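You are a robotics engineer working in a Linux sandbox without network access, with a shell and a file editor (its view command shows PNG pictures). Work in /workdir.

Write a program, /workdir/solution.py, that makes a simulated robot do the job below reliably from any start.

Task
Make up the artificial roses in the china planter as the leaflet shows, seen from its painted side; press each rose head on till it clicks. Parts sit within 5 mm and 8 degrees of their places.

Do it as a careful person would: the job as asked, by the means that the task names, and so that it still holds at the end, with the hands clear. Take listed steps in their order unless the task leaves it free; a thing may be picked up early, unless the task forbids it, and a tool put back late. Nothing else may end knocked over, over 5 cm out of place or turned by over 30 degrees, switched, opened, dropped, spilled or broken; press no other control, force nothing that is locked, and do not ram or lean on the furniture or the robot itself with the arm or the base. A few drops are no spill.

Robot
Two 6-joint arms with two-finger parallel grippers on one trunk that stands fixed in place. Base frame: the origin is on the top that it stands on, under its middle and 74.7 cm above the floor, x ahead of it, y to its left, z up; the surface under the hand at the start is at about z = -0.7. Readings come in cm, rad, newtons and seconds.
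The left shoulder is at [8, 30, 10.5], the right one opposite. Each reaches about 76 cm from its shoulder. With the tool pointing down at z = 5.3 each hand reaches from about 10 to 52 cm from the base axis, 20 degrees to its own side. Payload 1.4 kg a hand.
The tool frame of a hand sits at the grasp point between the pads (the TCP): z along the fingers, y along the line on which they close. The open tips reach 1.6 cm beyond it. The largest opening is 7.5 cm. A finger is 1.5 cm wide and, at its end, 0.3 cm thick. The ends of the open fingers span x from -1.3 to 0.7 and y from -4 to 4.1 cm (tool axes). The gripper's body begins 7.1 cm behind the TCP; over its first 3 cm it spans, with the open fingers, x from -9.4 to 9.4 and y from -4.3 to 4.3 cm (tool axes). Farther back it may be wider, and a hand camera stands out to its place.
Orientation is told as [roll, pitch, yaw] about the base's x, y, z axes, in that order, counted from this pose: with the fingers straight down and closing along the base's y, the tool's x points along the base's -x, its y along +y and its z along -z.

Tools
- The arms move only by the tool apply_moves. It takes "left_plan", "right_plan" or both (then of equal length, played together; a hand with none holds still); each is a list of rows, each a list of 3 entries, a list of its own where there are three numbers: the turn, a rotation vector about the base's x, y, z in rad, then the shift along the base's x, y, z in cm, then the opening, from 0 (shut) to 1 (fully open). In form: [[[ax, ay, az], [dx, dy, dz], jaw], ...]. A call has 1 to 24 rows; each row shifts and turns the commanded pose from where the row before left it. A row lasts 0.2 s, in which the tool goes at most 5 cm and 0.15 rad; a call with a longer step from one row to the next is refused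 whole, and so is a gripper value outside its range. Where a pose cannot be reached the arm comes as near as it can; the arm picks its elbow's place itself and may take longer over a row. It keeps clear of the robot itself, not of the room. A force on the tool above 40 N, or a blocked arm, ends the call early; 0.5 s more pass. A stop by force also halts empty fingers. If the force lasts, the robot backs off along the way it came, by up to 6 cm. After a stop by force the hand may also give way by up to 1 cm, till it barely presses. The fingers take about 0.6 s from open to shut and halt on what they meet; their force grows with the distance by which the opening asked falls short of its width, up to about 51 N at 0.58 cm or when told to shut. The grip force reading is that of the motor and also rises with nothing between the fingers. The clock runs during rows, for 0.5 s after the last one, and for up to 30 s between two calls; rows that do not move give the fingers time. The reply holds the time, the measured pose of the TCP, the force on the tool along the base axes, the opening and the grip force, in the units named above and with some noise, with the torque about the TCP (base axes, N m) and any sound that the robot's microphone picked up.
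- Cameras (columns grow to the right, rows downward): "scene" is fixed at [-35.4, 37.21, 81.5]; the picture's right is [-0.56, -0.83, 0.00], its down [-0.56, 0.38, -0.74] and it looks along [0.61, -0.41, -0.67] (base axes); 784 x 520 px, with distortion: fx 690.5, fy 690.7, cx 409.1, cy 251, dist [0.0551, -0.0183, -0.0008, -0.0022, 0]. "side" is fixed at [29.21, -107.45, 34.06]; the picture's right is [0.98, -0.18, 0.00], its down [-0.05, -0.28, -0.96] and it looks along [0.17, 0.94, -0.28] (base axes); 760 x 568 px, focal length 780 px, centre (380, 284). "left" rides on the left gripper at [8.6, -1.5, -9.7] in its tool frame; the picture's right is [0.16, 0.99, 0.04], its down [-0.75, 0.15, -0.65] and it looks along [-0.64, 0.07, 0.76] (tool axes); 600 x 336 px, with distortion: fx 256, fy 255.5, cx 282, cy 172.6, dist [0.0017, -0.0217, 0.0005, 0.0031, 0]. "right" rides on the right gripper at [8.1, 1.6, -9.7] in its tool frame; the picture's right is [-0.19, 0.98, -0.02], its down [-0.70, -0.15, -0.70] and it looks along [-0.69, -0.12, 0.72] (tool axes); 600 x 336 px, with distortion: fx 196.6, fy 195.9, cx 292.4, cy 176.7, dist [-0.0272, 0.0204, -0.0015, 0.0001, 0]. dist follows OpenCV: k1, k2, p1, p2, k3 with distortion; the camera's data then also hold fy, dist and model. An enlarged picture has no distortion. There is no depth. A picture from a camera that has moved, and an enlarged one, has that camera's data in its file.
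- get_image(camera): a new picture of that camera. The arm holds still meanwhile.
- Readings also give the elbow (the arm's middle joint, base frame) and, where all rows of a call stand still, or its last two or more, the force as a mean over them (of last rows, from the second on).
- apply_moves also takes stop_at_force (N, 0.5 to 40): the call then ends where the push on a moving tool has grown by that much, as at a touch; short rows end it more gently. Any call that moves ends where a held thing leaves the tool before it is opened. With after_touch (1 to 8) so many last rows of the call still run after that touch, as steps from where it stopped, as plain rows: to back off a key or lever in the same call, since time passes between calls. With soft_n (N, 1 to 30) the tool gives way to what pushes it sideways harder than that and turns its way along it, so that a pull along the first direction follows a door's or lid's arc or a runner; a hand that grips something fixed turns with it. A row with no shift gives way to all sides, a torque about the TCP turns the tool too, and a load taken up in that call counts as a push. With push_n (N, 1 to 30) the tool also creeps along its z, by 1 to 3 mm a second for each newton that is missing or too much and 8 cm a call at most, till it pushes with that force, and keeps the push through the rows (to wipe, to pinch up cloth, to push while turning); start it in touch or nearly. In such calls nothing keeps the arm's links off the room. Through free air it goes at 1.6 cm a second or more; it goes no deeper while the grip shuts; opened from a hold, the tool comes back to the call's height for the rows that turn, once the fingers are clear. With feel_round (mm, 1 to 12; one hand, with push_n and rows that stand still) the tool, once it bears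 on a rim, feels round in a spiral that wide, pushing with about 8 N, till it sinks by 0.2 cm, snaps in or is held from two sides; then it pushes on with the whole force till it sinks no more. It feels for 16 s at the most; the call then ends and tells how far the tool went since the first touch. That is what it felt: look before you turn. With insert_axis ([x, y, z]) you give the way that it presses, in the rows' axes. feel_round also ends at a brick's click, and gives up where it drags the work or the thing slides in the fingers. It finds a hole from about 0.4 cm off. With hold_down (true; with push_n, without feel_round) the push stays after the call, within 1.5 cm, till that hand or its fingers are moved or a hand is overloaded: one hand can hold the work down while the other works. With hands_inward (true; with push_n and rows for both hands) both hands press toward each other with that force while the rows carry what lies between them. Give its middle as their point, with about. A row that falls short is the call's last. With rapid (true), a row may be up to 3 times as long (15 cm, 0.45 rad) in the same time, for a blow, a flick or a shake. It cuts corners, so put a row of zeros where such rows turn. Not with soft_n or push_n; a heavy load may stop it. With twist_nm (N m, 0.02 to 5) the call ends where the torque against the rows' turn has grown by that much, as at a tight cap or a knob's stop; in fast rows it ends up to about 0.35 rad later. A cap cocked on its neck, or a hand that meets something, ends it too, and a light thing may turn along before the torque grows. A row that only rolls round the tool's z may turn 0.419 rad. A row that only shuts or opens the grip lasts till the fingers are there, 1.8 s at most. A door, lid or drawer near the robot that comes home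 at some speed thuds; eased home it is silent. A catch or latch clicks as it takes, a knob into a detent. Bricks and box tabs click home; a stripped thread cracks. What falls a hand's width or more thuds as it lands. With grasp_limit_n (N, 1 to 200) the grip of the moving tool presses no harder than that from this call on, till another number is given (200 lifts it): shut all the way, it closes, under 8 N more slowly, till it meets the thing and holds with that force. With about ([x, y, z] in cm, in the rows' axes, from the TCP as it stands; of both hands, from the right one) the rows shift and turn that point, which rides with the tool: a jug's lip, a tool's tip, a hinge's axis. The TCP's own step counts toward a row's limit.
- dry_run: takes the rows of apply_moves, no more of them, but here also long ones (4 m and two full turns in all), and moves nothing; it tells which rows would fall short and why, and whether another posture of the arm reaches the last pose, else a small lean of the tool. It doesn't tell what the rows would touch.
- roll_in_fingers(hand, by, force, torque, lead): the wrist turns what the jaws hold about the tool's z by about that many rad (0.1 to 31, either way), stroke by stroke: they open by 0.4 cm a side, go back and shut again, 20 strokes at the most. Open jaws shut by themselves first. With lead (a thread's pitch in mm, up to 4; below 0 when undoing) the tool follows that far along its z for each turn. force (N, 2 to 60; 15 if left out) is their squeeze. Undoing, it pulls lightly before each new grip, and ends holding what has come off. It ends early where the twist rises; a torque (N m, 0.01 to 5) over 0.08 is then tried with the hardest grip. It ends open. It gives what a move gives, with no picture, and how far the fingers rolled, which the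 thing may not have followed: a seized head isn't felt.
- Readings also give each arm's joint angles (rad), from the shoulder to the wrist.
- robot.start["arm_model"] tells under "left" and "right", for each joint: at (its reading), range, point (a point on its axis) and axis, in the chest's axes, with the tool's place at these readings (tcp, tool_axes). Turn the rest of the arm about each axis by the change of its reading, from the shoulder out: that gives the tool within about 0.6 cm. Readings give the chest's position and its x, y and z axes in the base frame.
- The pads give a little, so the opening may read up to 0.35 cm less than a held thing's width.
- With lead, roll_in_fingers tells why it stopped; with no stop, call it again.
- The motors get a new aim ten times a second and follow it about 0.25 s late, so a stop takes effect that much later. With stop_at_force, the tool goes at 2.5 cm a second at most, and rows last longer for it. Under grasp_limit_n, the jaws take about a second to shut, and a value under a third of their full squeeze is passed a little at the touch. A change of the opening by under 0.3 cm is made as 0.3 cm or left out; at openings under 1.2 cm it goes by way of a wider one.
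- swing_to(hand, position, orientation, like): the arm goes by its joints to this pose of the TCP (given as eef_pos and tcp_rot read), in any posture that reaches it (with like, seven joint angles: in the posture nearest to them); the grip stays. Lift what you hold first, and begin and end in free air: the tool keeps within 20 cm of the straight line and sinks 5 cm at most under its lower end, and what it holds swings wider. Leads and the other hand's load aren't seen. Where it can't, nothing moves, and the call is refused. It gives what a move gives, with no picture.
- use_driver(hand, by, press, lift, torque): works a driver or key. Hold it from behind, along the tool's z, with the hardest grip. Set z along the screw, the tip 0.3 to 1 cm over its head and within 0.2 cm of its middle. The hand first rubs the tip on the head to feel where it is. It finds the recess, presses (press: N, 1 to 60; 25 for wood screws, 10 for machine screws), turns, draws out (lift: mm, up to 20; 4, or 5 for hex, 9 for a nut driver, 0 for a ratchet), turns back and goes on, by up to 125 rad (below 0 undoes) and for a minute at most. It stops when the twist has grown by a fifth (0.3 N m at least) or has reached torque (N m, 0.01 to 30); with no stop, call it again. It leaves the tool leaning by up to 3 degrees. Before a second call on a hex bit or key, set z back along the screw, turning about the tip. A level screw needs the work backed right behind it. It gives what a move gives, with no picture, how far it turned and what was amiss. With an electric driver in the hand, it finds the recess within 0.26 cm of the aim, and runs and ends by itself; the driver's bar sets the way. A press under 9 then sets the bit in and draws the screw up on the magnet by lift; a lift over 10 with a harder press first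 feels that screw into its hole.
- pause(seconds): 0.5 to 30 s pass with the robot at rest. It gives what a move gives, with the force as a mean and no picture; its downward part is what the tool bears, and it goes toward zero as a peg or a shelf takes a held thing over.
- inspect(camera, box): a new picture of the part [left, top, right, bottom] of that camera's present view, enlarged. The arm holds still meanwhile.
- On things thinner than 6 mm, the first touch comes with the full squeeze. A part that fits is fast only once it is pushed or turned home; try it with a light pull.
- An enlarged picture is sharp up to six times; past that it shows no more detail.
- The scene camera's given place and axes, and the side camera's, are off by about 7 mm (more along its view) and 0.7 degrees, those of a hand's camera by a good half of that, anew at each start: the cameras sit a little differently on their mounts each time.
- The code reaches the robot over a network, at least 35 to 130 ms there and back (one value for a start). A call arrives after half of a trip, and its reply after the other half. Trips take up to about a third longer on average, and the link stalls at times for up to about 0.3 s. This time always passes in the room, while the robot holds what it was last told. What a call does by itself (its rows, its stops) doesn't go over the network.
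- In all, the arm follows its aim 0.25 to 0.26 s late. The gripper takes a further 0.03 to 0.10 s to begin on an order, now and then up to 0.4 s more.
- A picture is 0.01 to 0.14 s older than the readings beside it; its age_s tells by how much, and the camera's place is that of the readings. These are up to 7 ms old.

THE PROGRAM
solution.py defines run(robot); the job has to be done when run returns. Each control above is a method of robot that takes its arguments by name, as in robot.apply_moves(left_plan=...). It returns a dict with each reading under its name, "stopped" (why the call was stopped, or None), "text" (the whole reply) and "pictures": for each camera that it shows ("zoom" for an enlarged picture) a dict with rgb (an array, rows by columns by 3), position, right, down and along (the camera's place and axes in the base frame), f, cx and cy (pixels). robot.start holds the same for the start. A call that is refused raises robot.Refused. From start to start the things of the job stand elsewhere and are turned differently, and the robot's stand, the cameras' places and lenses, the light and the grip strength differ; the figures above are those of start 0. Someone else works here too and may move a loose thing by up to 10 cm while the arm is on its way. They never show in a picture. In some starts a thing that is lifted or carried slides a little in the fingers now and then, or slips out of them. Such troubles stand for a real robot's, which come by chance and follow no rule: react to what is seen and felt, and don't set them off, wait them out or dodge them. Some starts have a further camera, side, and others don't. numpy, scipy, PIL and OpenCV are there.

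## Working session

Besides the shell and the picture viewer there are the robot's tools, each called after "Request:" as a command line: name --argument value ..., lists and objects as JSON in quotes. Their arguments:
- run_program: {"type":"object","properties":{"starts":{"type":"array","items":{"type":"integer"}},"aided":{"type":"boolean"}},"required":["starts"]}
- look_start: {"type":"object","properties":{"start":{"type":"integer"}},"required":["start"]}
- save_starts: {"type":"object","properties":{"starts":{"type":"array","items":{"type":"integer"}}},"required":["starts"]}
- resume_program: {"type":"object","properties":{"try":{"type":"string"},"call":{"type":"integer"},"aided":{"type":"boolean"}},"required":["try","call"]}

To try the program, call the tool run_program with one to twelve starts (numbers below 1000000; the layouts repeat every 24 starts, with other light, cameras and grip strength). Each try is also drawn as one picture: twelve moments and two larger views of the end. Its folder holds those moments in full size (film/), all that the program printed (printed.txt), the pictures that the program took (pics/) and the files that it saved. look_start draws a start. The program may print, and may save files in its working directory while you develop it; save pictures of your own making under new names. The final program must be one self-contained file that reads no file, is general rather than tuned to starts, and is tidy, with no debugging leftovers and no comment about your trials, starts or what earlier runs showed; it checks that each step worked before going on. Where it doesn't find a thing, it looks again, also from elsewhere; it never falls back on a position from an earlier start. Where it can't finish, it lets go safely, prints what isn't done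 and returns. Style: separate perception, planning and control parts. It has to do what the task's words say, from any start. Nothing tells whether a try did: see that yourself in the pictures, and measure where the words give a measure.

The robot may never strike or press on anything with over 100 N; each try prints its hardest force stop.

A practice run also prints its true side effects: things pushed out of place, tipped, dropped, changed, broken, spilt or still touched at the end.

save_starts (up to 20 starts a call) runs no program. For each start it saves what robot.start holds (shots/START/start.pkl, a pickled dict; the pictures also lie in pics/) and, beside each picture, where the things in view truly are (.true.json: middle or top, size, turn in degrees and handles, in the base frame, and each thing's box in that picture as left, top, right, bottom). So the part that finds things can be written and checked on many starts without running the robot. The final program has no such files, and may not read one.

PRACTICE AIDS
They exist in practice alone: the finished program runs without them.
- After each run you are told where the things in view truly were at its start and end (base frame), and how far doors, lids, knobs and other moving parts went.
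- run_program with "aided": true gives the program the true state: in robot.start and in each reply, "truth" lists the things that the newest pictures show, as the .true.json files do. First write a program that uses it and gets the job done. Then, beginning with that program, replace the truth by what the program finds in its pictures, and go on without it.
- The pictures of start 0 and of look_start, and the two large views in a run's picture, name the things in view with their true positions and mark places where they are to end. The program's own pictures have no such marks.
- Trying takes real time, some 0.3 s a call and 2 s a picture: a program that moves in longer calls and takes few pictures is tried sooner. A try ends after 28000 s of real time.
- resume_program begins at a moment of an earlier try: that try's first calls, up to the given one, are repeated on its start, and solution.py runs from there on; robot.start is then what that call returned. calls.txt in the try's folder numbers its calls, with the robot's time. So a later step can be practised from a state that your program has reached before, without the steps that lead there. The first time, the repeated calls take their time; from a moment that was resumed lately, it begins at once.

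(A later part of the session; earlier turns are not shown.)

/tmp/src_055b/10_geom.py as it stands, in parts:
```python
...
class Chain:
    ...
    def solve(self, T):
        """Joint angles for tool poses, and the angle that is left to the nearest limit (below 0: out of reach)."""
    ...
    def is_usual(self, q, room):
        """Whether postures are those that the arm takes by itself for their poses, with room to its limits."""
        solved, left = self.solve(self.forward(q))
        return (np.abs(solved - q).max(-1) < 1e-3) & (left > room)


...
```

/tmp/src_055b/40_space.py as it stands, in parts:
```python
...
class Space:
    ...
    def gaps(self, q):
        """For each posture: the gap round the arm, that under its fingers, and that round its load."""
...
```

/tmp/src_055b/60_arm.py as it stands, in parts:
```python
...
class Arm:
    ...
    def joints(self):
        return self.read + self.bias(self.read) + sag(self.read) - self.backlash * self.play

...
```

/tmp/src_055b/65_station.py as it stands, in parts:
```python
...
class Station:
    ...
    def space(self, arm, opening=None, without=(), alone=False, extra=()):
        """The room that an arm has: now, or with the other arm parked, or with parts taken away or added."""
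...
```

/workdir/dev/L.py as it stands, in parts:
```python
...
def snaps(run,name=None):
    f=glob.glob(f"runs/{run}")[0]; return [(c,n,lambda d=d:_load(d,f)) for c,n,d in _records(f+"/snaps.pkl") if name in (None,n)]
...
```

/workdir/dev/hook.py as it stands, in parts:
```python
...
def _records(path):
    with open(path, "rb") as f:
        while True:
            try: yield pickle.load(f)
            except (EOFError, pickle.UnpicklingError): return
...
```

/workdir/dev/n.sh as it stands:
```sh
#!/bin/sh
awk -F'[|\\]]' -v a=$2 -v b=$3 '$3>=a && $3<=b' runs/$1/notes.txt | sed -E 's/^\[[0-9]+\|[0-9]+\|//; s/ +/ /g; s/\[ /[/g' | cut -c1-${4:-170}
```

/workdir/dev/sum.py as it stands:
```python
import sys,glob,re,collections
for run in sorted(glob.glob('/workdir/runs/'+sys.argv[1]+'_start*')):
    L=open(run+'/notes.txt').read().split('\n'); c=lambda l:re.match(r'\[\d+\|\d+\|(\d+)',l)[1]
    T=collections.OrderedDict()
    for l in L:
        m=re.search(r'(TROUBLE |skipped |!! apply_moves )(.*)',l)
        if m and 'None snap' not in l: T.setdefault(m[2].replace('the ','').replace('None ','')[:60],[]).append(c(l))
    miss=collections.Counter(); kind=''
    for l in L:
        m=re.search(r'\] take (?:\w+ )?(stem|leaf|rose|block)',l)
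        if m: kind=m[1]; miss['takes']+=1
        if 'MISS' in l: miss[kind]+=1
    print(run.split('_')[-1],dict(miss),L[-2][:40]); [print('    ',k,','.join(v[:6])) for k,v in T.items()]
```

Request:
run_program --starts '[221,222,223,224,225,226,227,228,229,230,231,232]'

```text
start 221: the program ran to its end; ended at 866 s after 406 calls; force stops 0; side effects: fl stem4 is still touched; picture: runs/056_start221/film.png
truly, at the start (base frame, cm): china planter middle [37.8, -24.8, 2.0], turned -93.0 degrees; stem block middle [17.5, -21.3, 2.2], turned -86.0 degrees; short flower stem middle [41.7, 12.5, 5.5], turned -90.0 degrees; medium flower stem middle [41.8, 0.4, 7.1], turned -90.0 degrees; leaf pair middle [35.0, 7.4, 0.1], turned 166.0 degrees; long flower stem middle [41.4, 16.6, 8.8], turned -90.0 degrees; leaf pair middle [25.3, -6.2, 0.1], turned -101.0 degrees; medium flower stem middle [41.7, 8.3, 7.1], turned -90.0 degrees; leaf pair middle [18.5, 3.2, 0.1], turned 104.0 degrees; short flower stem middle [41.8, 4.4, 5.5], turned -90.0 degrees; yellow rose head middle [9.7, -52.1, 0.9], turned -131.0 degrees; white rose head middle [55.7, -62.5, 0.9], turned 150.0 degrees; blue rose head middle [51.6, -52.2, 0.9], turned 117.0 degrees; red rose head middle [29.5, -67.0, 0.9], turned -169.0 degrees; pink rose head middle [47.0, -30.3, 0.9], turned 33.0 degrees; rose planter leaflet middle [63.3, -20.7, 13.5], turned -92.0 degrees
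truly, at the end (base frame, cm): china planter middle [37.8, -24.8, 2.0], turned -93.0 degrees; stem block middle [37.9, -24.8, 3.2], turned -93.0 degrees; short flower stem middle [41.7, 12.5, 5.5], turned -90.0 degrees; medium flower stem middle [38.2, -20.1, 7.5], turned -138.0 degrees; leaf pair middle [35.0, 7.4, 0.1], turned 166.0 degrees; long flower stem middle [37.9, -24.8, 9.1], turned -137.0 degrees; leaf pair middle [25.3, -6.2, 0.1], turned -101.0 degrees; medium flower stem middle [38.0, -29.9, 17.0], turned -123.0 degrees; leaf pair middle [18.5, 3.2, 0.1], turned 104.0 degrees; short flower stem middle [41.8, 4.4, 5.5], turned -90.0 degrees; yellow rose head middle [9.7, -52.1, 0.9], turned -131.0 degrees; white rose head middle [55.7, -62.5, 0.9], turned 150.0 degrees; blue rose head middle [51.6, -52.2, 0.9], turned 117.0 degrees; red rose head middle [29.5, -67.0, 0.9], turned -169.0 degrees; pink rose head middle [17.2, -16.7, 0.9], turned 14.0 degrees; rose planter leaflet middle [63.3, -20.7, 13.5], turned -92.0 degrees
The roses are not made up: no free way for the left arm
While clearing away: no free way for the left arm
While clearing away: no free way for the left arm
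While clearing away: no free way for the left arm
While clearing away: no free way for the left arm
Not done: the medium stem is not in its place
Not done: the short stem is not in its place
Not done: the short stem is not in its place
Not done: the leaf is not in its place
Not done: the leaf is not in its place
Not done: the leaf is not in its place
Not done: the yellow rose is not in its place
Not done: the pink rose is not in its place
Not done: the white rose is not in its place
Not done: the red rose is not in its place
Not done: the blue rose is not in its place

start 222: the program ran to its end; ended at 1452 s after 941 calls; force stops 0; side effects: none; picture: runs/056_start222/film.png
truly, at the start (base frame, cm): china planter middle [39.4, 4.2, 2.1], turned -109.0 degrees; stem block middle [23.0, 4.7, 2.3], turned -130.0 degrees; short flower stem middle [47.2, 38.2, 5.9], turned -94.0 degrees; medium flower stem middle [46.2, 25.0, 7.7], turned -94.0 degrees; leaf pair middle [20.6, 29.6, 0.0], turned 81.0 degrees; long flower stem middle [47.2, 42.7, 9.4], turned -94.0 degrees; leaf pair middle [17.4, 39.9, 0.0], turned -99.0 degrees; medium flower stem middle [46.8, 33.8, 7.7], turned -94.0 degrees; leaf pair middle [32.9, 55.1, 0.0], turned 65.0 degrees; short flower stem middle [46.5, 29.4, 5.9], turned -94.0 degrees; blue rose head middle [48.0, -14.7, 0.9], turned 160.0 degrees; yellow rose head middle [47.8, -5.3, 0.9], turned -48.0 degrees; white rose head middle [21.9, -16.2, 0.9], turned -134.0 degrees; red rose head middle [30.7, -30.2, 1.9], turned 96.0 degrees; pink rose head middle [30.7, -36.9, 1.9], turned 130.0 degrees; rose planter leaflet middle [66.8, 3.3, 11.8], turned -89.0 degrees
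truly, at the end (base frame, cm): china planter middle [36.4, 4.8, 2.1], turned -109.0 degrees; stem block middle [36.3, 4.8, 3.3], turned -109.0 degrees; short flower stem middle [32.9, -5.1, 6.3], turned -124.0 degrees; medium flower stem middle [38.1, 9.8, 8.1], turned -124.0 degrees; leaf pair middle [34.6, -0.2, 11.2], turned -109.0 degrees; long flower stem middle [36.2, 4.7, 9.9], turned -154.0 degrees; leaf pair middle [36.2, 4.8, 14.7], turned -110.0 degrees; medium flower stem middle [34.6, -0.2, 8.1], turned -110.0 degrees; leaf pair middle [38.1, 9.8, 11.2], turned 73.0 degrees; short flower stem middle [39.9, 14.7, 6.3], turned -108.0 degrees; blue rose head middle [39.9, 14.7, 13.3], turned -131.0 degrees; yellow rose head middle [38.1, 9.8, 16.9], turned -52.0 degrees; white rose head middle [36.2, 4.7, 20.5], turned -112.0 degrees; red rose head middle [34.6, -0.2, 16.9], turned 170.0 degrees; pink rose head middle [32.9, -5.1, 13.3], turned -114.0 degrees

start 223: the program ran to its end; ended at 1600 s after 975 calls; force stops 0; side effects: none; picture: runs/056_start223/film.png
truly, at the start (base frame, cm): china planter middle [39.2, 7.6, 2.7], turned -71.0 degrees; stem block middle [20.3, 23.4, 2.9], turned 87.0 degrees; short flower stem middle [40.6, 36.4, 6.2], turned -90.0 degrees; medium flower stem middle [40.6, 23.8, 7.8], turned -91.0 degrees; leaf pair middle [55.6, 42.2, 0.8], turned 152.0 degrees; long flower stem middle [40.3, 40.4, 9.5], turned -90.0 degrees; leaf pair middle [29.9, 49.7, 0.8], turned -36.0 degrees; medium flower stem middle [40.6, 32.3, 7.8], turned -90.0 degrees; leaf pair middle [53.3, 30.3, 0.8], turned -104.0 degrees; short flower stem middle [40.6, 28.2, 6.2], turned -90.0 degrees; blue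 rose head middle [17.4, -21.1, 1.6], turned 87.0 degrees; yellow rose head middle [43.8, -21.5, 1.6], turned -128.0 degrees; white rose head middle [33.1, -46.3, 1.6], turned -34.0 degrees; red rose head middle [47.9, -37.0, 1.6], turned 173.0 degrees; pink rose head middle [17.3, -28.3, 1.6], turned -20.0 degrees; rose planter leaflet middle [60.7, 2.7, 12.8], turned -82.0 degrees
truly, at the end (base frame, cm): china planter middle [39.2, 7.6, 2.7], turned -71.0 degrees; stem block middle [39.1, 7.6, 3.9], turned 109.0 degrees; short flower stem middle [42.3, -1.6, 6.6], turned -159.0 degrees; medium flower stem middle [37.5, 12.3, 8.2], turned -161.0 degrees; leaf pair middle [40.6, 3.0, 11.1], turned 106.0 degrees; long flower stem middle [39.1, 7.6, 9.9], turned -145.0 degrees; leaf pair middle [37.5, 12.3, 11.1], turned -73.0 degrees; medium flower stem middle [40.6, 3.1, 8.2], turned -147.0 degrees; leaf pair middle [39.0, 7.6, 14.3], turned -71.0 degrees; short flower stem middle [36.1, 16.7, 6.6], turned -103.0 degrees; blue rose head middle [36.1, 16.7, 13.0], turned -144.0 degrees; yellow rose head middle [37.5, 12.3, 16.3], turned -40.0 degrees; white rose head middle [39.1, 7.6, 19.6], turned 33.0 degrees; red rose head middle [40.6, 3.1, 16.3], turned -97.0 degrees; pink rose head middle [42.3, -1.6, 13.0], turned 78.0 degrees

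start 224: the program ran to its end; ended at 1523 s after 971 calls; force stops 0; side effects: none; picture: runs/056_start224/film.png
truly, at the start (base frame, cm): china planter middle [29.3, 5.0, 1.8], turned -118.0 degrees; stem block middle [23.8, 22.6, 2.0], turned 59.0 degrees; short flower stem middle [53.3, 29.7, 5.1], turned -121.0 degrees; medium flower stem middle [49.3, 23.1, 6.7], turned -121.0 degrees; leaf pair middle [36.6, 25.2, 0.0], turned 177.0 degrees; long flower stem middle [57.1, 36.5, 8.3], turned -121.0 degrees; leaf pair middle [69.6, 32.9, 0.0], turned 169.0 degrees; medium flower stem middle [55.4, 33.0, 6.7], turned -121.0 degrees; leaf pair middle [27.1, 48.2, 0.0], turned 177.0 degrees; short flower stem middle [51.3, 26.4, 5.1], turned -121.0 degrees; yellow rose head middle [18.7, -21.2, 1.7], turned 91.0 degrees; red rose head middle [44.6, 5.9, 0.7], turned -32.0 degrees; white rose head middle [35.2, -7.5, 0.7], turned 11.0 degrees; pink rose head middle [41.9, -24.5, 0.7], turned 113.0 degrees; blue rose head middle [-0.5, -10.9, 0.7], turned 116.0 degrees; rose planter leaflet middle [59.8, -2.0, 13.1], turned -123.0 degrees
truly, at the end (base frame, cm): china planter middle [29.3, 5.0, 1.8], turned -118.0 degrees; stem block middle [29.4, 5.0, 2.9], turned 62.0 degrees; short flower stem middle [24.9, -3.2, 5.5], turned -148.0 degrees; medium flower stem middle [27.1, 0.9, 7.1], turned -134.0 degrees; leaf pair middle [27.2, 0.9, 9.8], turned -119.0 degrees; long flower stem middle [29.4, 5.0, 8.6], turned -162.0 degrees; leaf pair middle [29.4, 5.1, 12.9], turned -117.0 degrees; medium flower stem middle [31.5, 9.1, 7.1], turned 167.0 degrees; leaf pair middle [31.5, 9.1, 9.8], turned 63.0 degrees; short flower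 stem middle [33.7, 13.2, 5.5], turned -149.0 degrees; yellow rose head middle [33.7, 13.2, 11.7], turned 67.0 degrees; red rose head middle [31.5, 9.1, 14.8], turned -59.0 degrees; white rose head middle [29.4, 5.0, 18.0], turned 158.0 degrees; pink rose head middle [27.1, 0.9, 14.8], turned 134.0 degrees; blue rose head middle [24.9, -3.2, 11.7], turned 105.0 degrees

start 225: the program ran to its end; ended at 1378 s after 895 calls; force stops 0; side effects: none; picture: runs/056_start225/film.png
truly, at the start (base frame, cm): china planter middle [48.2, 18.9, 2.3], turned -89.0 degrees; stem block middle [31.2, 24.0, 2.5], turned 79.0 degrees; short flower stem middle [50.7, 55.2, 6.0], turned -96.0 degrees; medium flower stem middle [49.7, 46.7, 7.7], turned -96.0 degrees; leaf pair middle [41.6, 64.2, 0.3], turned -73.0 degrees; long flower stem middle [50.8, 59.4, 9.4], turned -96.0 degrees; leaf pair middle [14.4, 41.2, 0.3], turned -133.0 degrees; medium flower stem middle [50.2, 50.9, 7.7], turned -96.0 degrees; leaf pair middle [35.3, 46.4, 1.3], turned -92.0 degrees; short flower stem middle [49.2, 42.5, 6.0], turned -96.0 degrees; blue rose head middle [49.6, -8.0, 1.2], turned 128.0 degrees; pink rose head middle [39.5, -3.3, 2.2], turned -100.0 degrees; red rose head middle [35.7, -29.4, 1.2], turned -8.0 degrees; yellow rose head middle [41.1, -16.3, 2.2], turned 134.0 degrees; white rose head middle [25.2, -3.0, 1.2], turned -59.0 degrees
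truly, at the end (base frame, cm): china planter middle [48.2, 18.9, 2.3], turned -89.0 degrees; stem block middle [48.2, 18.8, 3.5], turned -88.0 degrees; short flower stem middle [48.5, 8.6, 6.4], turned -116.0 degrees; medium flower stem middle [48.1, 23.8, 8.1], turned -148.0 degrees; leaf pair middle [48.4, 13.8, 11.0], turned -88.0 degrees; long flower stem middle [48.2, 18.8, 9.8], turned -147.0 degrees; leaf pair middle [48.2, 18.8, 14.5], turned 91.0 degrees; medium flower stem middle [48.5, 13.8, 8.1], turned -116.0 degrees; leaf pair middle [48.2, 23.8, 11.0], turned -88.0 degrees; short flower stem middle [48.0, 28.9, 6.4], turned -116.0 degrees; blue rose head middle [48.0, 28.9, 13.1], turned 139.0 degrees; pink rose head middle [48.1, 23.8, 16.5], turned -84.0 degrees; red rose head middle [48.2, 18.8, 20.0], turned 69.0 degrees; yellow rose head middle [48.5, 13.8, 16.5], turned 120.0 degrees; white rose head middle [48.5, 8.6, 13.1], turned -43.0 degrees

start 226: the program ran to its end; ended at 1229 s after 822 calls; force stops 0; side effects: none; picture: runs/056_start226/film.png
truly, at the start (base frame, cm): china planter middle [43.8, -1.7, 2.9], turned 84.0 degrees; stem block middle [16.8, -11.4, 3.1], turned 90.0 degrees; short flower stem middle [43.2, 30.4, 6.7], turned -95.0 degrees; medium flower stem middle [42.5, 21.7, 8.4], turned -95.0 degrees; leaf pair middle [49.2, 20.4, 0.9], turned -27.0 degrees; long flower stem middle [43.3, 34.8, 10.2], turned -95.0 degrees; leaf pair middle [31.3, 35.2, 1.9], turned 78.0 degrees; medium flower stem middle [42.9, 26.0, 8.4], turned -95.0 degrees; leaf pair middle [30.3, 3.8, 0.9], turned -90.0 degrees; short flower stem middle [42.2, 17.3, 6.7], turned -95.0 degrees; blue rose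 head middle [39.5, -47.6, 1.7], turned -32.0 degrees; pink rose head middle [31.9, -33.1, 2.8], turned -162.0 degrees; red rose head middle [27.5, -39.5, 2.8], turned 31.0 degrees; yellow rose head middle [29.9, -3.7, 1.7], turned -20.0 degrees; white rose head middle [46.0, -35.1, 1.7], turned -61.0 degrees; rose planter leaflet middle [62.9, -4.6, 12.9], turned -92.0 degrees
truly, at the end (base frame, cm): china planter middle [43.8, -1.7, 2.9], turned 84.0 degrees; stem block middle [43.7, -1.8, 4.2], turned 84.0 degrees; short flower stem middle [44.8, 8.5, 7.1], turned -124.0 degrees; medium flower stem middle [43.3, -6.9, 8.9], turned -140.0 degrees; leaf pair middle [43.6, -1.9, 15.5], turned -96.0 degrees; long flower stem middle [43.6, -1.8, 10.6], turned -4.0 degrees; leaf pair middle [44.1, 3.5, 11.9], turned 85.0 degrees; medium flower stem middle [44.2, 3.5, 8.9], turned -170.0 degrees; leaf pair middle [43.3, -6.9, 11.9], turned -96.0 degrees; short flower stem middle [42.8, -12.1, 7.1], turned -96.0 degrees; blue rose head middle [42.8, -12.1, 14.0], turned 20.0 degrees; pink rose head middle [43.3, -6.9, 17.6], turned -141.0 degrees; red rose head middle [43.7, -1.8, 21.1], turned 113.0 degrees; yellow rose head middle [44.2, 3.5, 17.6], turned -39.0 degrees; white rose head middle [44.8, 8.5, 14.0], turned 25.0 degrees

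start 227: the program ran to its end; ended at 1463 s after 954 calls; force stops 0; side effects: none; picture: runs/056_start227/film.png
truly, at the start (base frame, cm): china planter middle [34.5, -10.6, 2.4], turned -94.0 degrees; stem block middle [18.5, -9.7, 2.6], turned -87.0 degrees; short flower stem middle [44.3, 25.0, 6.1], turned -96.0 degrees; medium flower stem middle [43.4, 16.3, 7.9], turned -96.0 degrees; leaf pair middle [26.8, 37.9, 0.4], turned 104.0 degrees; long flower stem middle [44.5, 29.3, 9.6], turned -96.0 degrees; leaf pair middle [28.8, 10.9, 0.4], turned 27.0 degrees; medium flower stem middle [42.9, 12.0, 7.9], turned -96.0 degrees; leaf pair middle [46.5, 2.7, 0.4], turned 167.0 degrees; short flower stem middle [43.9, 20.6, 6.1], turned -96.0 degrees; yellow rose head middle [15.9, -35.0, 1.2], turned 125.0 degrees; white rose head middle [45.7, -36.4, 1.2], turned -86.0 degrees; blue rose head middle [32.1, -38.9, 2.2], turned 144.0 degrees; red rose head middle [34.7, -30.3, 2.2], turned 80.0 degrees; pink rose head middle [25.7, -59.9, 1.2], turned 117.0 degrees; rose planter leaflet middle [62.5, -9.9, 12.7], turned -98.0 degrees
truly, at the end (base frame, cm): china planter middle [34.5, -10.6, 2.4], turned -94.0 degrees; stem block middle [34.5, -10.5, 3.6], turned -95.0 degrees; short flower stem middle [33.7, -20.8, 6.5], turned -109.0 degrees; medium flower stem middle [34.9, -5.4, 8.3], turned -140.0 degrees; leaf pair middle [34.4, -10.5, 14.9], turned 87.0 degrees; long flower stem middle [34.5, -10.5, 10.1], turned -133.0 degrees; leaf pair middle [34.9, -5.5, 11.3], turned 86.0 degrees; medium flower stem middle [34.1, -15.6, 8.3], turned -49.0 degrees; leaf pair middle [34.1, -15.6, 11.3], turned 85.0 degrees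; short flower stem middle [35.3, -0.2, 6.5], turned -125.0 degrees; yellow rose head middle [35.3, -0.2, 13.4], turned -94.0 degrees; white rose head middle [34.9, -5.4, 17.0], turned 48.0 degrees; blue rose head middle [34.4, -10.5, 20.5], turned -132.0 degrees; red rose head middle [34.1, -15.6, 17.0], turned 120.0 degrees; pink rose head middle [33.7, -20.8, 13.4], turned -126.0 degrees

start 228: the program ran to its end; ended at 1436 s after 963 calls; force stops 0; side effects: none; picture: runs/056_start228/film.png
truly, at the start (base frame, cm): china planter middle [49.4, 2.5, 2.4], turned 113.0 degrees; stem block middle [27.9, 0.6, 2.6], turned -77.0 degrees; short flower stem middle [38.3, 34.0, 5.9], turned -81.0 degrees; medium flower stem middle [40.2, 21.6, 7.6], turned -81.0 degrees; leaf pair middle [51.8, 38.1, 0.4], turned 45.0 degrees; long flower stem middle [37.3, 38.0, 9.3], turned -81.0 degrees; leaf pair middle [36.4, 11.9, 0.4], turned -16.0 degrees; medium flower stem middle [38.9, 29.8, 7.6], turned -81.0 degrees; leaf pair middle [18.3, 7.0, 0.4], turned -14.0 degrees; short flower stem middle [39.6, 25.7, 5.9], turned -81.0 degrees; yellow rose head middle [37.9, -21.9, 2.2], turned -40.0 degrees; blue rose head middle [35.4, -52.6, 1.2], turned -35.0 degrees; red rose head middle [14.0, -5.8, 1.2], turned 127.0 degrees; white rose head middle [37.0, -9.9, 1.2], turned -67.0 degrees; pink rose head middle [24.4, -31.3, 1.2], turned -123.0 degrees; rose planter leaflet middle [65.8, 10.9, 12.0], turned -80.0 degrees
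truly, at the end (base frame, cm): china planter middle [49.4, 2.5, 2.4], turned 113.0 degrees; stem block middle [49.5, 2.5, 3.5], turned -67.0 degrees; short flower stem middle [45.6, 11.5, 6.3], turned -143.0 degrees; medium flower stem middle [51.4, -2.1, 8.0], turned -70.0 degrees; leaf pair middle [49.5, 2.5, 14.3], turned -69.0 degrees; long flower stem middle [49.5, 2.5, 9.7], turned -129.0 degrees; leaf pair middle [51.4, -2.1, 10.9], turned -66.0 degrees; medium flower stem middle [47.5, 7.1, 8.0], turned -141.0 degrees; leaf pair middle [47.6, 7.1, 10.9], turned 115.0 degrees; short flower stem middle [53.3, -6.6, 6.3], turned -100.0 degrees; yellow rose head middle [53.3, -6.6, 12.9], turned -17.0 degrees; blue rose head middle [51.4, -2.0, 16.3], turned 47.0 degrees; red rose head middle [49.5, 2.5, 19.7], turned 118.0 degrees; white rose head middle [47.5, 7.1, 16.3], turned -71.0 degrees; pink rose head middle [45.6, 11.5, 12.9], turned -8.0 degrees

start 229: the program ran to its end; ended at 1675 s after 1022 calls; force stops 0; side effects: none; picture: runs/056_start229/film.png
truly, at the start (base frame, cm): china planter middle [34.7, 10.6, 2.7], turned -42.0 degrees; stem block middle [12.4, 5.9, 2.9], turned 108.0 degrees; short flower stem middle [34.1, 31.6, 6.6], turned -76.0 degrees; medium flower stem middle [30.9, 44.6, 8.4], turned -76.0 degrees; leaf pair middle [31.7, 57.7, 0.7], turned -18.0 degrees; long flower stem middle [29.5, 49.0, 10.2], turned -76.0 degrees; leaf pair middle [37.6, 35.0, 0.6], turned -168.0 degrees; medium flower stem middle [33.0, 35.9, 8.4], turned -76.0 degrees; leaf pair middle [18.3, 40.7, 1.7], turned 28.0 degrees; short flower stem middle [32.0, 40.3, 6.6], turned -76.0 degrees; blue rose head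 middle [55.5, -8.0, 1.5], turned 158.0 degrees; yellow rose head middle [42.3, -40.0, 1.5], turned 80.0 degrees; white rose head middle [36.3, -14.0, 2.5], turned -89.0 degrees; red rose head middle [23.3, -21.8, 1.5], turned -98.0 degrees; pink rose head middle [52.4, -32.0, 1.5], turned 68.0 degrees
truly, at the end (base frame, cm): china planter middle [34.7, 10.6, 2.7], turned -42.0 degrees; stem block middle [34.8, 10.5, 4.0], turned 138.0 degrees; short flower stem middle [42.8, 3.4, 7.0], turned -117.0 degrees; medium flower stem middle [38.7, 6.9, 8.8], turned -132.0 degrees; leaf pair middle [34.7, 10.5, 15.6], turned 139.0 degrees; long flower stem middle [34.7, 10.5, 10.7], turned -133.0 degrees; leaf pair middle [38.7, 6.9, 12.0], turned -42.0 degrees; medium flower stem middle [30.8, 14.1, 8.8], turned -70.0 degrees; leaf pair middle [30.8, 14.1, 12.0], turned -43.0 degrees; short flower stem middle [26.8, 17.8, 7.0], turned -131.0 degrees; blue rose head middle [26.8, 17.8, 14.2], turned 156.0 degrees; yellow rose head middle [30.8, 14.1, 17.8], turned -151.0 degrees; white rose head middle [34.7, 10.5, 21.5], turned -72.0 degrees; red rose head middle [38.7, 6.9, 17.8], turned -76.0 degrees; pink rose head middle [42.8, 3.4, 14.2], turned 146.0 degrees

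start 230: the program ran to its end; ended at 1322 s after 810 calls; force stops 0; side effects: none; picture: runs/056_start230/film.png
truly, at the start (base frame, cm): china planter middle [28.5, 19.4, 2.1], turned -96.0 degrees; stem block middle [13.4, -12.6, 2.3], turned 109.0 degrees; short flower stem middle [27.8, 50.0, 5.5], turned -81.0 degrees; medium flower stem middle [29.7, 38.4, 7.1], turned -81.0 degrees; leaf pair middle [38.2, 55.0, 0.3], turned -143.0 degrees; long flower stem middle [26.9, 53.8, 8.7], turned -81.0 degrees; leaf pair middle [17.2, 21.5, 0.3], turned -153.0 degrees; medium flower stem middle [28.4, 46.1, 7.1], turned -81.0 degrees; leaf pair middle [20.4, 44.6, 0.3], turned 101.0 degrees; short flower stem middle [29.1, 42.3, 5.5], turned -81.0 degrees; yellow rose head middle [51.8, -4.0, 1.1], turned 75.0 degrees; blue rose head middle [38.2, -2.1, 1.1], turned 34.0 degrees; red rose head middle [43.2, -30.6, 1.1], turned 29.0 degrees; white rose head middle [49.8, -16.3, 1.1], turned 174.0 degrees; pink rose head middle [7.9, 8.8, 1.1], turned 71.0 degrees
truly, at the end (base frame, cm): china planter middle [28.5, 19.4, 2.1], turned -96.0 degrees; stem block middle [28.5, 19.5, 3.3], turned 84.0 degrees; short flower stem middle [29.5, 28.7, 5.9], turned -127.0 degrees; medium flower stem middle [28.9, 24.0, 7.4], turned -126.0 degrees; leaf pair middle [28.0, 14.8, 10.2], turned -97.0 degrees; long flower stem middle [28.4, 19.4, 9.0], turned -170.0 degrees; leaf pair middle [28.5, 19.4, 13.3], turned -96.0 degrees; medium flower stem middle [28.0, 14.8, 7.4], turned -125.0 degrees; leaf pair middle [28.8, 24.0, 10.2], turned 84.0 degrees; short flower stem middle [27.5, 10.1, 5.9], turned 159.0 degrees; yellow rose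 head middle [29.5, 28.7, 12.1], turned 70.0 degrees; blue rose head middle [28.9, 24.0, 15.2], turned -4.0 degrees; red rose head middle [28.5, 19.4, 18.4], turned 143.0 degrees; white rose head middle [28.0, 14.8, 15.2], turned -132.0 degrees; pink rose head middle [27.5, 10.1, 12.1], turned 139.0 degrees

start 231: the program ran to its end; ended at 1591 s after 1011 calls; force stops 0; side effects: none; picture: runs/056_start231/film.png
truly, at the start (base frame, cm): china planter middle [41.0, -4.7, 3.0], turned -94.0 degrees; stem block middle [22.8, -10.6, 3.2], turned -115.0 degrees; short flower stem middle [38.8, 26.3, 6.8], turned -81.0 degrees; medium flower stem middle [41.0, 13.4, 8.6], turned -81.0 degrees; leaf pair middle [32.3, 37.6, 1.0], turned -91.0 degrees; long flower stem middle [38.8, 30.4, 10.4], turned -81.0 degrees; leaf pair middle [49.6, 4.6, 1.0], turned 0.0 degrees; medium flower stem middle [39.7, 22.2, 8.6], turned -81.0 degrees; leaf pair middle [15.4, 16.2, 1.0], turned 178.0 degrees; short flower stem middle [40.2, 17.5, 6.8], turned -81.0 degrees; blue rose head middle [52.5, -14.5, 1.8], turned 69.0 degrees; pink rose head middle [56.3, -37.6, 1.8], turned 166.0 degrees; white rose head middle [26.6, -32.7, 1.8], turned -54.0 degrees; yellow rose head middle [46.7, -38.9, 2.9], turned -93.0 degrees; red rose head middle [39.2, -47.3, 2.9], turned 113.0 degrees; rose planter leaflet middle [66.6, -2.8, 13.8], turned -82.0 degrees
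truly, at the end (base frame, cm): china planter middle [41.0, -4.7, 3.0], turned -94.0 degrees; stem block middle [41.0, -4.8, 4.3], turned -94.0 degrees; short flower stem middle [41.7, 5.8, 7.3], turned -109.0 degrees; medium flower stem middle [41.3, 0.6, 9.1], turned -94.0 degrees; leaf pair middle [41.3, 0.6, 12.2], turned -94.0 degrees; long flower stem middle [41.0, -4.9, 10.9], turned -125.0 degrees; leaf pair middle [40.9, -4.8, 15.8], turned -95.0 degrees; medium flower stem middle [40.6, -10.1, 9.1], turned -125.0 degrees; leaf pair middle [40.6, -10.0, 12.2], turned 85.0 degrees; short flower stem middle [40.4, -15.3, 7.3], turned -79.0 degrees; blue rose head middle [41.7, 5.8, 14.3], turned 50.0 degrees; pink rose head middle [41.3, 0.6, 17.9], turned -129.0 degrees; white rose head middle [41.0, -4.9, 21.5], turned 30.0 degrees; yellow rose head middle [40.6, -10.0, 17.9], turned -39.0 degrees; red rose head middle [40.4, -15.3, 14.3], turned -162.0 degrees

start 232: the program ran to its end; ended at 1280 s after 855 calls; force stops 0; side effects: none; picture: runs/056_start232/film.png
truly, at the start (base frame, cm): china planter middle [35.2, 10.8, 2.2], turned 102.0 degrees; stem block middle [23.6, 6.9, 2.4], turned 90.0 degrees; short flower stem middle [40.3, 45.0, 5.9], turned -86.0 degrees; medium flower stem middle [41.1, 32.3, 7.6], turned -86.0 degrees; leaf pair middle [16.5, 43.5, 0.3], turned -173.0 degrees; long flower stem middle [39.8, 49.2, 9.3], turned -86.0 degrees; leaf pair middle [44.3, 59.8, 0.3], turned -20.0 degrees; medium flower stem middle [40.6, 40.8, 7.6], turned -86.0 degrees; leaf pair middle [18.0, 30.3, 0.3], turned -48.0 degrees; short flower stem middle [40.9, 36.6, 5.9], turned -86.0 degrees; blue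 rose head middle [28.8, -39.5, 1.1], turned -180.0 degrees; pink rose head middle [34.3, -14.3, 2.1], turned 153.0 degrees; white rose head middle [42.2, -15.0, 2.1], turned -90.0 degrees; yellow rose head middle [45.9, -3.6, 1.1], turned -161.0 degrees; red rose head middle [17.9, -12.6, 1.1], turned 76.0 degrees; rose planter leaflet middle [64.2, -1.3, 12.9], turned -82.0 degrees
truly, at the end (base frame, cm): china planter middle [35.2, 10.8, 2.2], turned 102.0 degrees; stem block middle [35.3, 10.8, 3.4], turned 102.0 degrees; short flower stem middle [33.2, 20.6, 6.3], turned -124.0 degrees; medium flower stem middle [36.4, 5.8, 8.0], turned -154.0 degrees; leaf pair middle [34.3, 15.8, 10.9], turned 104.0 degrees; long flower stem middle [35.2, 10.7, 9.7], turned -153.0 degrees; leaf pair middle [36.3, 5.8, 10.9], turned -78.0 degrees; medium flower stem middle [34.3, 15.8, 8.0], turned -108.0 degrees; leaf pair middle [35.2, 10.7, 14.3], turned -78.0 degrees; short flower stem middle [37.3, 1.0, 6.3], turned -169.0 degrees; blue rose head middle [37.3, 1.0, 12.9], turned -64.0 degrees; pink rose head middle [36.4, 5.8, 16.4], turned 118.0 degrees; white rose head middle [35.2, 10.7, 19.8], turned -93.0 degrees; yellow rose head middle [34.3, 15.8, 16.4], turned 164.0 degrees; red rose head middle [33.2, 20.6, 12.9], turned 116.0 degrees
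```

```bash
cd /workdir; python3 dev/sum.py 056 | cut -c1-140; dev/n.sh 056_start221 290 410 170 | grep -v -E "enter|sink" | head -50
```

```text
start221 {'takes': 5} [1297|483|406] END 287 MB
     left arm stopped short: out of reach 71
     no free way for left arm 373,373,373,373,376,379
     medium stem could not be seen over block 373
start222 {'takes': 16, 'leaf': 2, 'rose': 1} [1489|182|941] END 388 MB
start223 {'takes': 20, 'stem': 1} [1513|148|975] END 303 MB
     blue rose is not where it was 621
start224 {'takes': 20, 'stem': 1, 'rose': 2} [1535|192|971] END 358 MB
     no free way for left arm 193
     leaf could not be brought over medium stem 529
     stopped in row 1 (left hand): held thing left tool; commande 839
     left arm stopped short: stopped in row 1 (left hand): held t 841
start225 {'takes': 17} [1344|109|895] END 305 MB
     red rose is not where it was 785
start226 {'takes': 15} [1226|97|822] END 315 MB
start227 {'takes': 17, 'leaf': 2, 'rose': 1} [1432|162|954] END 315 MB
     stopped in row 1 (right hand): held thing left tool; command 664
     right arm stopped short: stopped in row 1 (right hand): held 666
     no hand can get at yellow rose 681,693,699
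start228 {'takes': 19, 'stem': 2, 'rose': 1} [1381|123|963] END 307 MB
     pink rose is not where it was 726
start229 {'takes': 18, 'rose': 1} [1631|194|1022] END 378 MB
start230 {'takes': 16, 'rose': 1} [1304|128|810] END 315 MB
     no free way for left arm 667
start231 {'takes': 17, 'stem': 1} [1542|193|1011] END 386 MB
start232 {'takes': 15, 'leaf': 6, 'rose': 1} [1281|105|855] END 311 MB
291] joint 0 [0.94 0.9 0.96 0.96 0. 0.98] [0.96, 1.0] rel [0.02 -0.01 0.56] tilt [-0. -0.01] [-0.01 0. ] twist 0.0 slip [-0.03 0.04 -0.01] cross 0.92
302] joint 0 [0.83 0.91 0.97 0.89] [0.88, 1.0] rel [0.08 0.02 -5.9 ] tilt [-0.01 -0.01] [-0.01 0. ] twist 0.0 slip [-0.03 0.01 -0.03] cross 0.33
307] place long stem 1.63 [0.83 0.88] 0.9 [37.75 -24.81 0.27] [-0.01 0.01 1. ]
307] check long stem offset 0.04 high -0.28 twist 0.0 True
307] take medium stem -1.42 right tilt 0.49 [-0.13 0.13 12.82] [41.56 0.45 -0.05] None
311] place medium stem 1.94 [0.87] 0.84 [41.47 0.37 -0.11] [-0. 0. 1.]
311] confirm [0.14 0.01 -0.01]
319] grip [0.09 -0.05 -0.4 ] 0.4 [0.6 0.6 0.3] 22.3
321] carry -0.91 [0.32 0.06 1.8 0.84 0.17 0.35]
326] joint 1 [0.94 0.89 0.86 0.96] [0.75, 1.0] rel [-0.21 0.03 2.34] tilt [0.01 -0.01] [-0.01 -0. ] twist 0.0 slip [0.05 0.05 -0.17] cross 0.84
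331] joint 0 [0.93 0.9 0.95 0.9 ] [0.86, 1.0] rel [-0.11 0.2 0.45] tilt [-0.01 -0. ] [-0.01 0. ] twist 0.0 slip [-0.02 0.03 -0.03] cross 0.83
336] joint 0 [0.95 0.93 0.96 0.9 ] [0.86, 1.0] rel [-0.09 0.01 0.45] tilt [-0.01 -0. ] [-0.01 0. ] twist 0.0 slip [0.01 -0. 0.01] cross 0.84
350] joint 0 [0.78 0.83 0.95 0.88] [0.93, 1.0] rel [0.03 -0.04 -5.96] tilt [-0.01 0. ] [-0.01 0. ] twist 0.0 slip [0.07 0. 0.09] cross 0.84
355] place medium stem 1.53 [0.83 0.79] 0.91 [37.75 -20.04 0.5 ] [0. 0. 1.]
355] check medium stem offset 0.13 high -0.09 twist 0.0 True
355] take medium stem -1.46 right tilt 0.62 [-0.16 0.16 11.62] [41.44 8.41 -0.03] None
359] place medium stem 1.88 [0.87] 0.77 [41.52 8.53 -0.02] [-0.01 -0.02 1. ]
359] confirm [-0.13 0.03 0.08]
363] grip [0.06 0.04 -0.34] 0.4 [-0.6 -0.4 0. ] 22.5
365] carry -0.84 [-0.04 -0.17 2.12 0.56 -0.14 -0.19]
373] joint 1 [0.92 0.91 0.36 0. 0.94 0.28] [0.36, 0.11] rel [0.44 -0.22 2.89] tilt [-0.03 0.01] [-0.01 0. ] twist 0.0 slip [-0.01 0.03 -0.15] cross 0.96
373] skipped no free way for the left arm
373] skipped no free way for the left arm
373] skipped no free way for the left arm
373] skipped no free way for the left arm
373] TROUBLE the medium stem could not be seen over the block
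376] carry -0.66 [-0.04 -0.17 2.12 0.56 -0.14 -0.19]
376] TROUBLE no free way for the left arm
379] skipped no free way for the left arm
379] skipped no free way for the left arm
379] skipped no free way for the left arm
379] skipped no free way for the left arm
379] place planter -0.0 0.0 [37.52 -24.7 -0.31] [-0. -0. 1.]
379] TROUBLE no free way for the left arm
382] carry -0.66 [-0.04 -0.17 2.12 0.56 -0.14 -0.19]
382] TROUBLE no free way for the left arm
385] carry -1.06 [-0.35 0.01 2.5 0.86 -0.61 1.23]
385] TROUBLE no free way for the left arm
388] carry -0.66 [-0.04 -0.17 2.12 0.56 -0.14 -0.19]
388] TROUBLE no free way for the left arm
391] skipped no free way for the left arm
391] skipped no free way for the left arm
391] skipped no free way for the left arm
391] skipped no free way for the left arm
391] place planter -0.0 0.0 [37.52 -24.69 -0.31] [-0. -0. 1.]
391] TROUBLE no free way for the left arm
394] carry -0.66 [-0.04 -0.17 2.12 0.56 -0.14 -0.19]
394] TROUBLE no free way for the left arm
397] carry -1.21 [-1.04 0.21 2.3 1.13 -0.43 0.69]
397] TROUBLE no free way for the left arm
```

View /workdir/runs/056_start221/film.png

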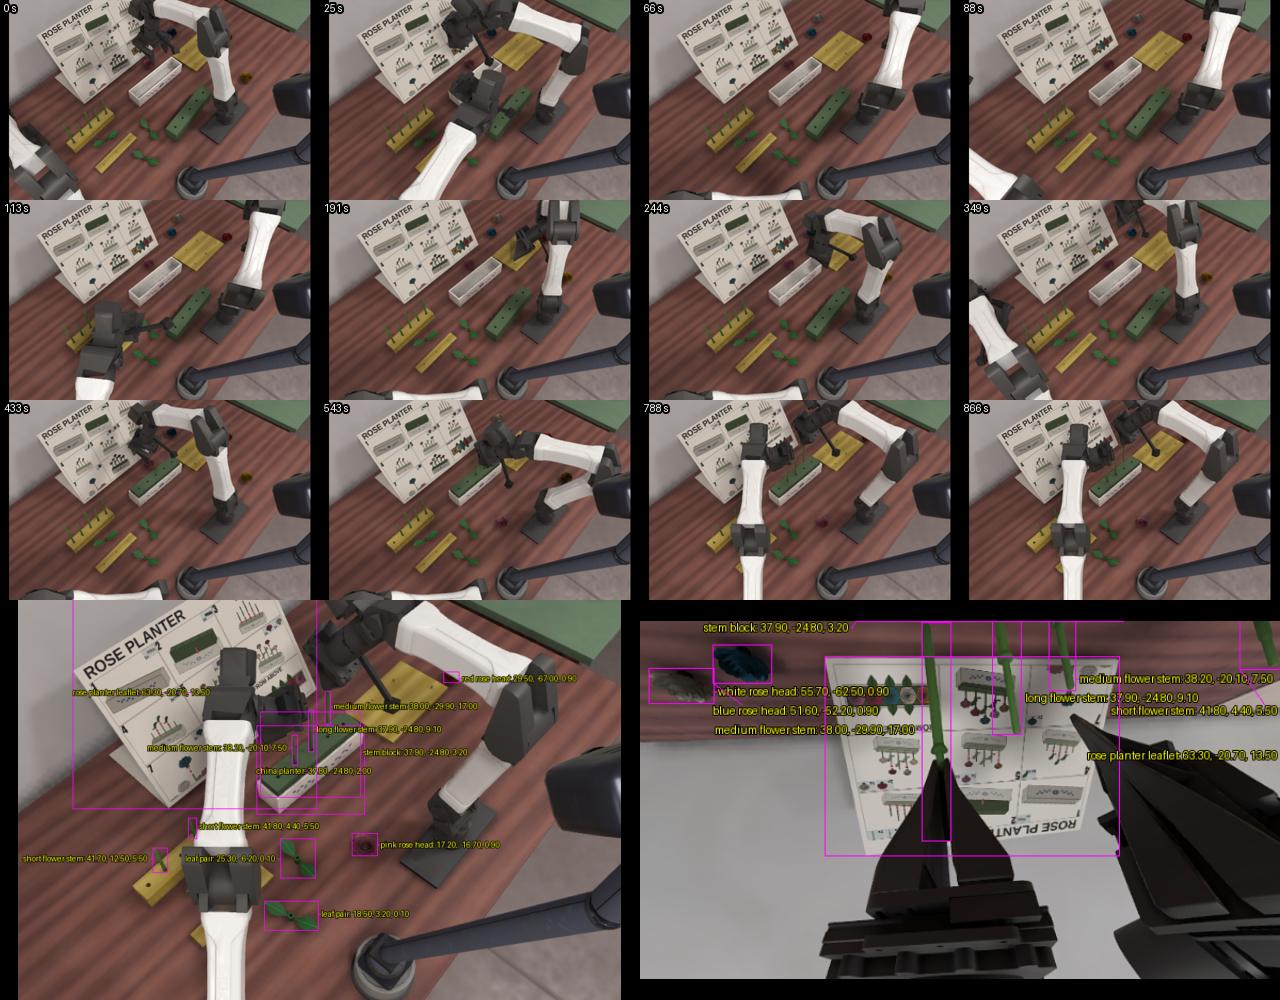

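```bash
cd /workdir && sed -n '/^class Chain/,/^def sag/p' src/10_geom.py | head -90; sed -n 110,150p src/40_space.py; cat > /tmp/t.py <<'E'
exec(open('dev/L.py').read())
c,n,l=snaps('056_start221','finish')[0]
job=l()[0]; st=job.station; arm=st.arms[0]
sp=st.space(arm)
print(arm.hand,arm.joints,arm.read,sp.gaps(arm.joints[None]),arm.chain.is_usual(arm.joints[None],-0.05),arm.chain.solve(arm.pose),arm.pose)
for r in _records('runs/056_start221/calls.pkl'):
    if (364<=r[0]<=374 or 69<=r[0]<=72) and r[1]!='inspect':
        print(r[0],r[1],[(k,len(v)) for k,v in r[2].items()],r[3]['left_eef_pos'],r[3]['left_wrist_force'],r[3]['left_joint angles'],r[3]['stopped'],[(k,v) for k,v in r[3].items() if 'reach' in k])
E
python3 /tmp/t.py
```

```text
class Chain:
    """An arm's links. Offsets are what its joint angles have more than the motors' readings."""

    def __init__(self, base, offsets=0.0):
        self.base, self.foot, self.offsets = base, base[:3, 3], offsets
        self.low, self.high = JOINT_LOW + offsets, JOINT_HIGH + offsets

    def links(self, q):
        """Poses after each of the six joints, and last that of the tool."""
        q = np.moveaxis(np.asarray(q, float), -1, 0)
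        steps = (pose(rot_y(q[1]), (SHOULDER_OUT, 0, 0)), pose(rot_y(q[2] - FOREARM_BEND), (0, 0, UPPER_ARM)),
                 pose(rot_y(q[3] + FOREARM_BEND), (0, 0, FOREARM)), pose(rot_x(q[4]), (0, 0, WRIST_LINK)),
                 pose(rot_z(q[5])), pose(position=(HAND_CRANK, 0, HAND_LENGTH)))
        links = [self.base @ pose(rot_z(q[0]))]
        for step in steps:
            links.append(links[-1] @ step)
        return links

    def forward(self, q):
        return self.links(q)[-1]

    def solve(self, T):
        """Joint angles for tool poses, and the angle that is left to the nearest limit (below 0: out of reach)."""
        T = inverse(self.base) @ T
        wrist = wrist_centre(T)
        q1 = bearing(wrist)
        M = rot_z(-q1) @ T[..., :3, :3]
        pitch = np.arctan2(M[..., 0, 2], M[..., 2, 2]) % (2 * math.pi)
        out = length(wrist[..., :2]) - SHOULDER_OUT - WRIST_LINK * np.sin(pitch)
        up = wrist[..., 2] - WRIST_LINK * np.cos(pitch)
        c = np.clip((out * out + up * up - UPPER_ARM ** 2 - FOREARM ** 2) / (2 * UPPER_ARM * FOREARM), -1, 1)
        bend = np.arccos(c)
        q2 = np.arctan2(out, up) - np.arctan2(FOREARM * np.sin(bend), UPPER_ARM + FOREARM * c)
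        q3 = bend + FOREARM_BEND
        q = np.stack([q1, q2, q3, pitch - q2 - q3, -np.arcsin(np.clip(M[..., 1, 2], -1, 1)),
                      np.arctan2(M[..., 1, 0], M[..., 1, 1])], -1)
        room = np.minimum(q - self.low, self.high - q).min(-1)
        return q, np.minimum(room, (length(wrist[..., :2]) - 6) / 30)

    def is_usual(self, q, room):
        """Whether postures are those that the arm takes by itself for their poses, with room to its limits."""
        solved, left = self.solve(self.forward(q))
        return (np.abs(solved - q).max(-1) < 1e-3) & (left > room)


MOTORS = {hand: Chain(pose(position=(6.0, 30.0 * side, 10.5))) for hand, side in SIDE.items()}
JOINT_AXIS = (2, 1, 1, 1, 0, 2)
LINK_MASSES = ((1, (0, 0, 13), 1.3), (2, (-1, 0, 13), 1.0), (3, (0, 0, 4), 0.45),
               (4, (0, 0, 3), 0.4), (5, (1, 0, 9), 0.6))          # link, centre, kg
JOINT_FLEX = np.array([0, 0.75, 1.0, 4.2, 8.5, 0]) / 1000         # rad per N m
JOINT_SAG = np.array([0, 1.0, 0, 0.7, 1.0, 2.0]) / 1000           # play taken up by weight
JOINT_PLAY = np.array([1.9, 0.4, 0.01, 0.3, 0.8, 0.6]) / 1000     # play taken up by motion


def jacobian(links, point):
    """Rows: the point's shift, then the turn, for each joint's unit step."""
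    axes = np.array([links[j][:3, JOINT_AXIS[j]] for j in range(6)])
    arms = point - np.array([links[j][:3, 3] for j in range(6)])
    return np.vstack([np.cross(axes, arms).T, axes.T])


def sag(q):
            while route[0] != 0:
                route.insert(0, before[route[0]])
            for i, j in zip(route, route[1:]):
                if (i, j) not in verdicts:
                    verdicts[i, j] = passes(nodes[i], nodes[j])
                if not verdicts[i, j]:
                    costs[i, j] = costs[j, i] = 0
                    break
            else:
                return list(nodes[route[1:]])
    return None


def postures_facing(arm, eyes, points, opening, share=1.0, sway=0.45):
    """Random postures with the camera at the eyes and the points in its picture, clear of the fingers."""
    toward = points.mean(0) - eyes
    count, axis = len(eyes), arm.mount[:3, 2]
    tilt = np.arctan2(length(toward[:, :2]), -toward[:, 2]) - math.atan2(-axis[0], axis[2])
    R = tool_rotation(bearing(toward) + RANDOM.normal(0, sway, count), tilt + RANDOM.uniform(-0.25, 0.6, count))
    R = R @ rot_z(RANDOM.normal(0, 0.6 * sway, count))
    tools = pose(R, eyes - R @ arm.mount[:3, 3])
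    q, room = arm.chain.solve(tools)
    kept = np.flatnonzero((room > 0.08) & (np.abs(q[:, 4]) < 1.0))
    local = apply(inverse(tools[kept]), points).reshape(-1, 3)
    lens = View(arm.lens, arm.mount, None, PALM_BALLS, finger_wedges(np.eye(4), opening))
    kept = kept[lens.shows(local, 12).reshape(len(kept), len(points)).mean(1) >= share]
    return kept, q[kept]


def plan_calibration(space, arm, sheet, count):
    """Postures that show the leaflet and tell the most about the arm's errors, in a short tour."""
    points = apply(sheet, SHEET_POINTS)
    eyes = RANDOM.uniform([5, -15, space.floor + 3], [45, 50, 60], (6000, 3)) * [1, SIDE[arm.hand], 1]
    eyes = eyes[angle_between(points.mean(0) - eyes, sheet[:3, 2]) < 0.95]
    q = postures_facing(arm, eyes, points, space.opening, 0.75, 0.8)[1][:600]
    q = q[space.clearance(q) > TRAVEL_MARGIN]
    effects = []
    for posture in q:
        links = arm.chain.links(posture)
        camera = links[-1] @ arm.mount
        R, lever = camera[:3, :3], points.mean(0) - camera[:3, 3]
left [-0.88  1.01  0.25  1.24  0.67  1.23] [-0.88  1.    0.24  1.19  0.68  1.23] (array([2.32]), array([17.77]), array([inf])) [False] (array([-0.88,  1.01,  0.25,  1.24,  0.67,  1.23]), np.float64(-0.20308252675282734)) [[  0.63   0.76  -0.17  38.61]
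 [  0.41  -0.51  -0.76 -19.57]
 [ -0.66   0.41  -0.63  18.74]
 [  0.     0.     0.     1.  ]]
69 apply_moves [('left_plan', 24)] [11.56, -24.48, 35.92] [-0.1, -0.1, -0.8] [1.306, 0.468, 0.0, 0.784, 0.719, 1.187, 0.731] None [('left hand out of reach, approached as far as the arm can', 'row 18 (row 18: the arm would meet the other arm; short by 0.4 cm and 0.035 rad)')]
71 swing_to [('hand', 5), ('position', 3), ('orientation', 3), ('like', 7)] [11.57, -24.47, 35.97] [0.2, -1.9, 2.2] [1.304, 0.468, 0.0, 0.784, 0.717, 1.185, 0.731] None []
72 apply_moves [('left_plan', 17)] [7.46, 9.52, 30.64] [-0.2, -0.3, -1.3] [1.302, -0.564, 0.0, 1.613, 1.372, 1.548, 0.984] None []
364 apply_moves [('right_plan', 6)] [17.51, 47.7, 36.59] [1.0, 0.1, 2.7] [-1.033, -0.527, 0.0, 1.4, 1.292, 1.518, -0.016] None []
365 apply_moves [('right_plan', 6)] [17.51, 47.7, 36.59] [1.7, 0.1, 0.6] [-1.033, -0.527, 0.0, 1.4, 1.292, 1.518, -0.016] None []
366 apply_moves [('left_plan', 4)] [17.51, 47.7, 36.59] [1.3, -0.3, 1.6] [-1.033, -0.527, 0.0, 1.4, 1.292, 1.518, -0.016] None []
367 apply_moves [('right_plan', 24)] [17.51, 47.7, 36.59] [1.6, 0.8, 1.3] [-1.033, -0.527, 0.0, 1.4, 1.292, 1.518, -0.016] None []
368 apply_moves [('right_plan', 1)] [17.51, 47.7, 36.59] [0.5, -0.3, 1.7] [-1.033, -0.527, 0.0, 1.4, 1.292, 1.518, -0.016] None []
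370 apply_moves [('left_plan', 24)] [28.24, -18.88, 24.58] [0.0, 1.0, 0.2] [1.293, 0.318, 0.0, 1.381, 0.393, 2.248, 0.771] None []
372 apply_moves [('left_plan', 24)] [38.17, -20.05, 20.07] [-3.0, 2.7, -3.1] [0.88, 1.115, 0.0, -0.003, 1.309, 0.895, -1.225] None []
374 swing_to [('hand', 4), ('position', 3), ('orientation', 3), ('like', 7)] [38.13, -20.14, 20.64] [0.7, -0.6, 1.6] [0.88, 1.094, 0.0, 0.026, 1.29, 0.895, -1.225] None []
```

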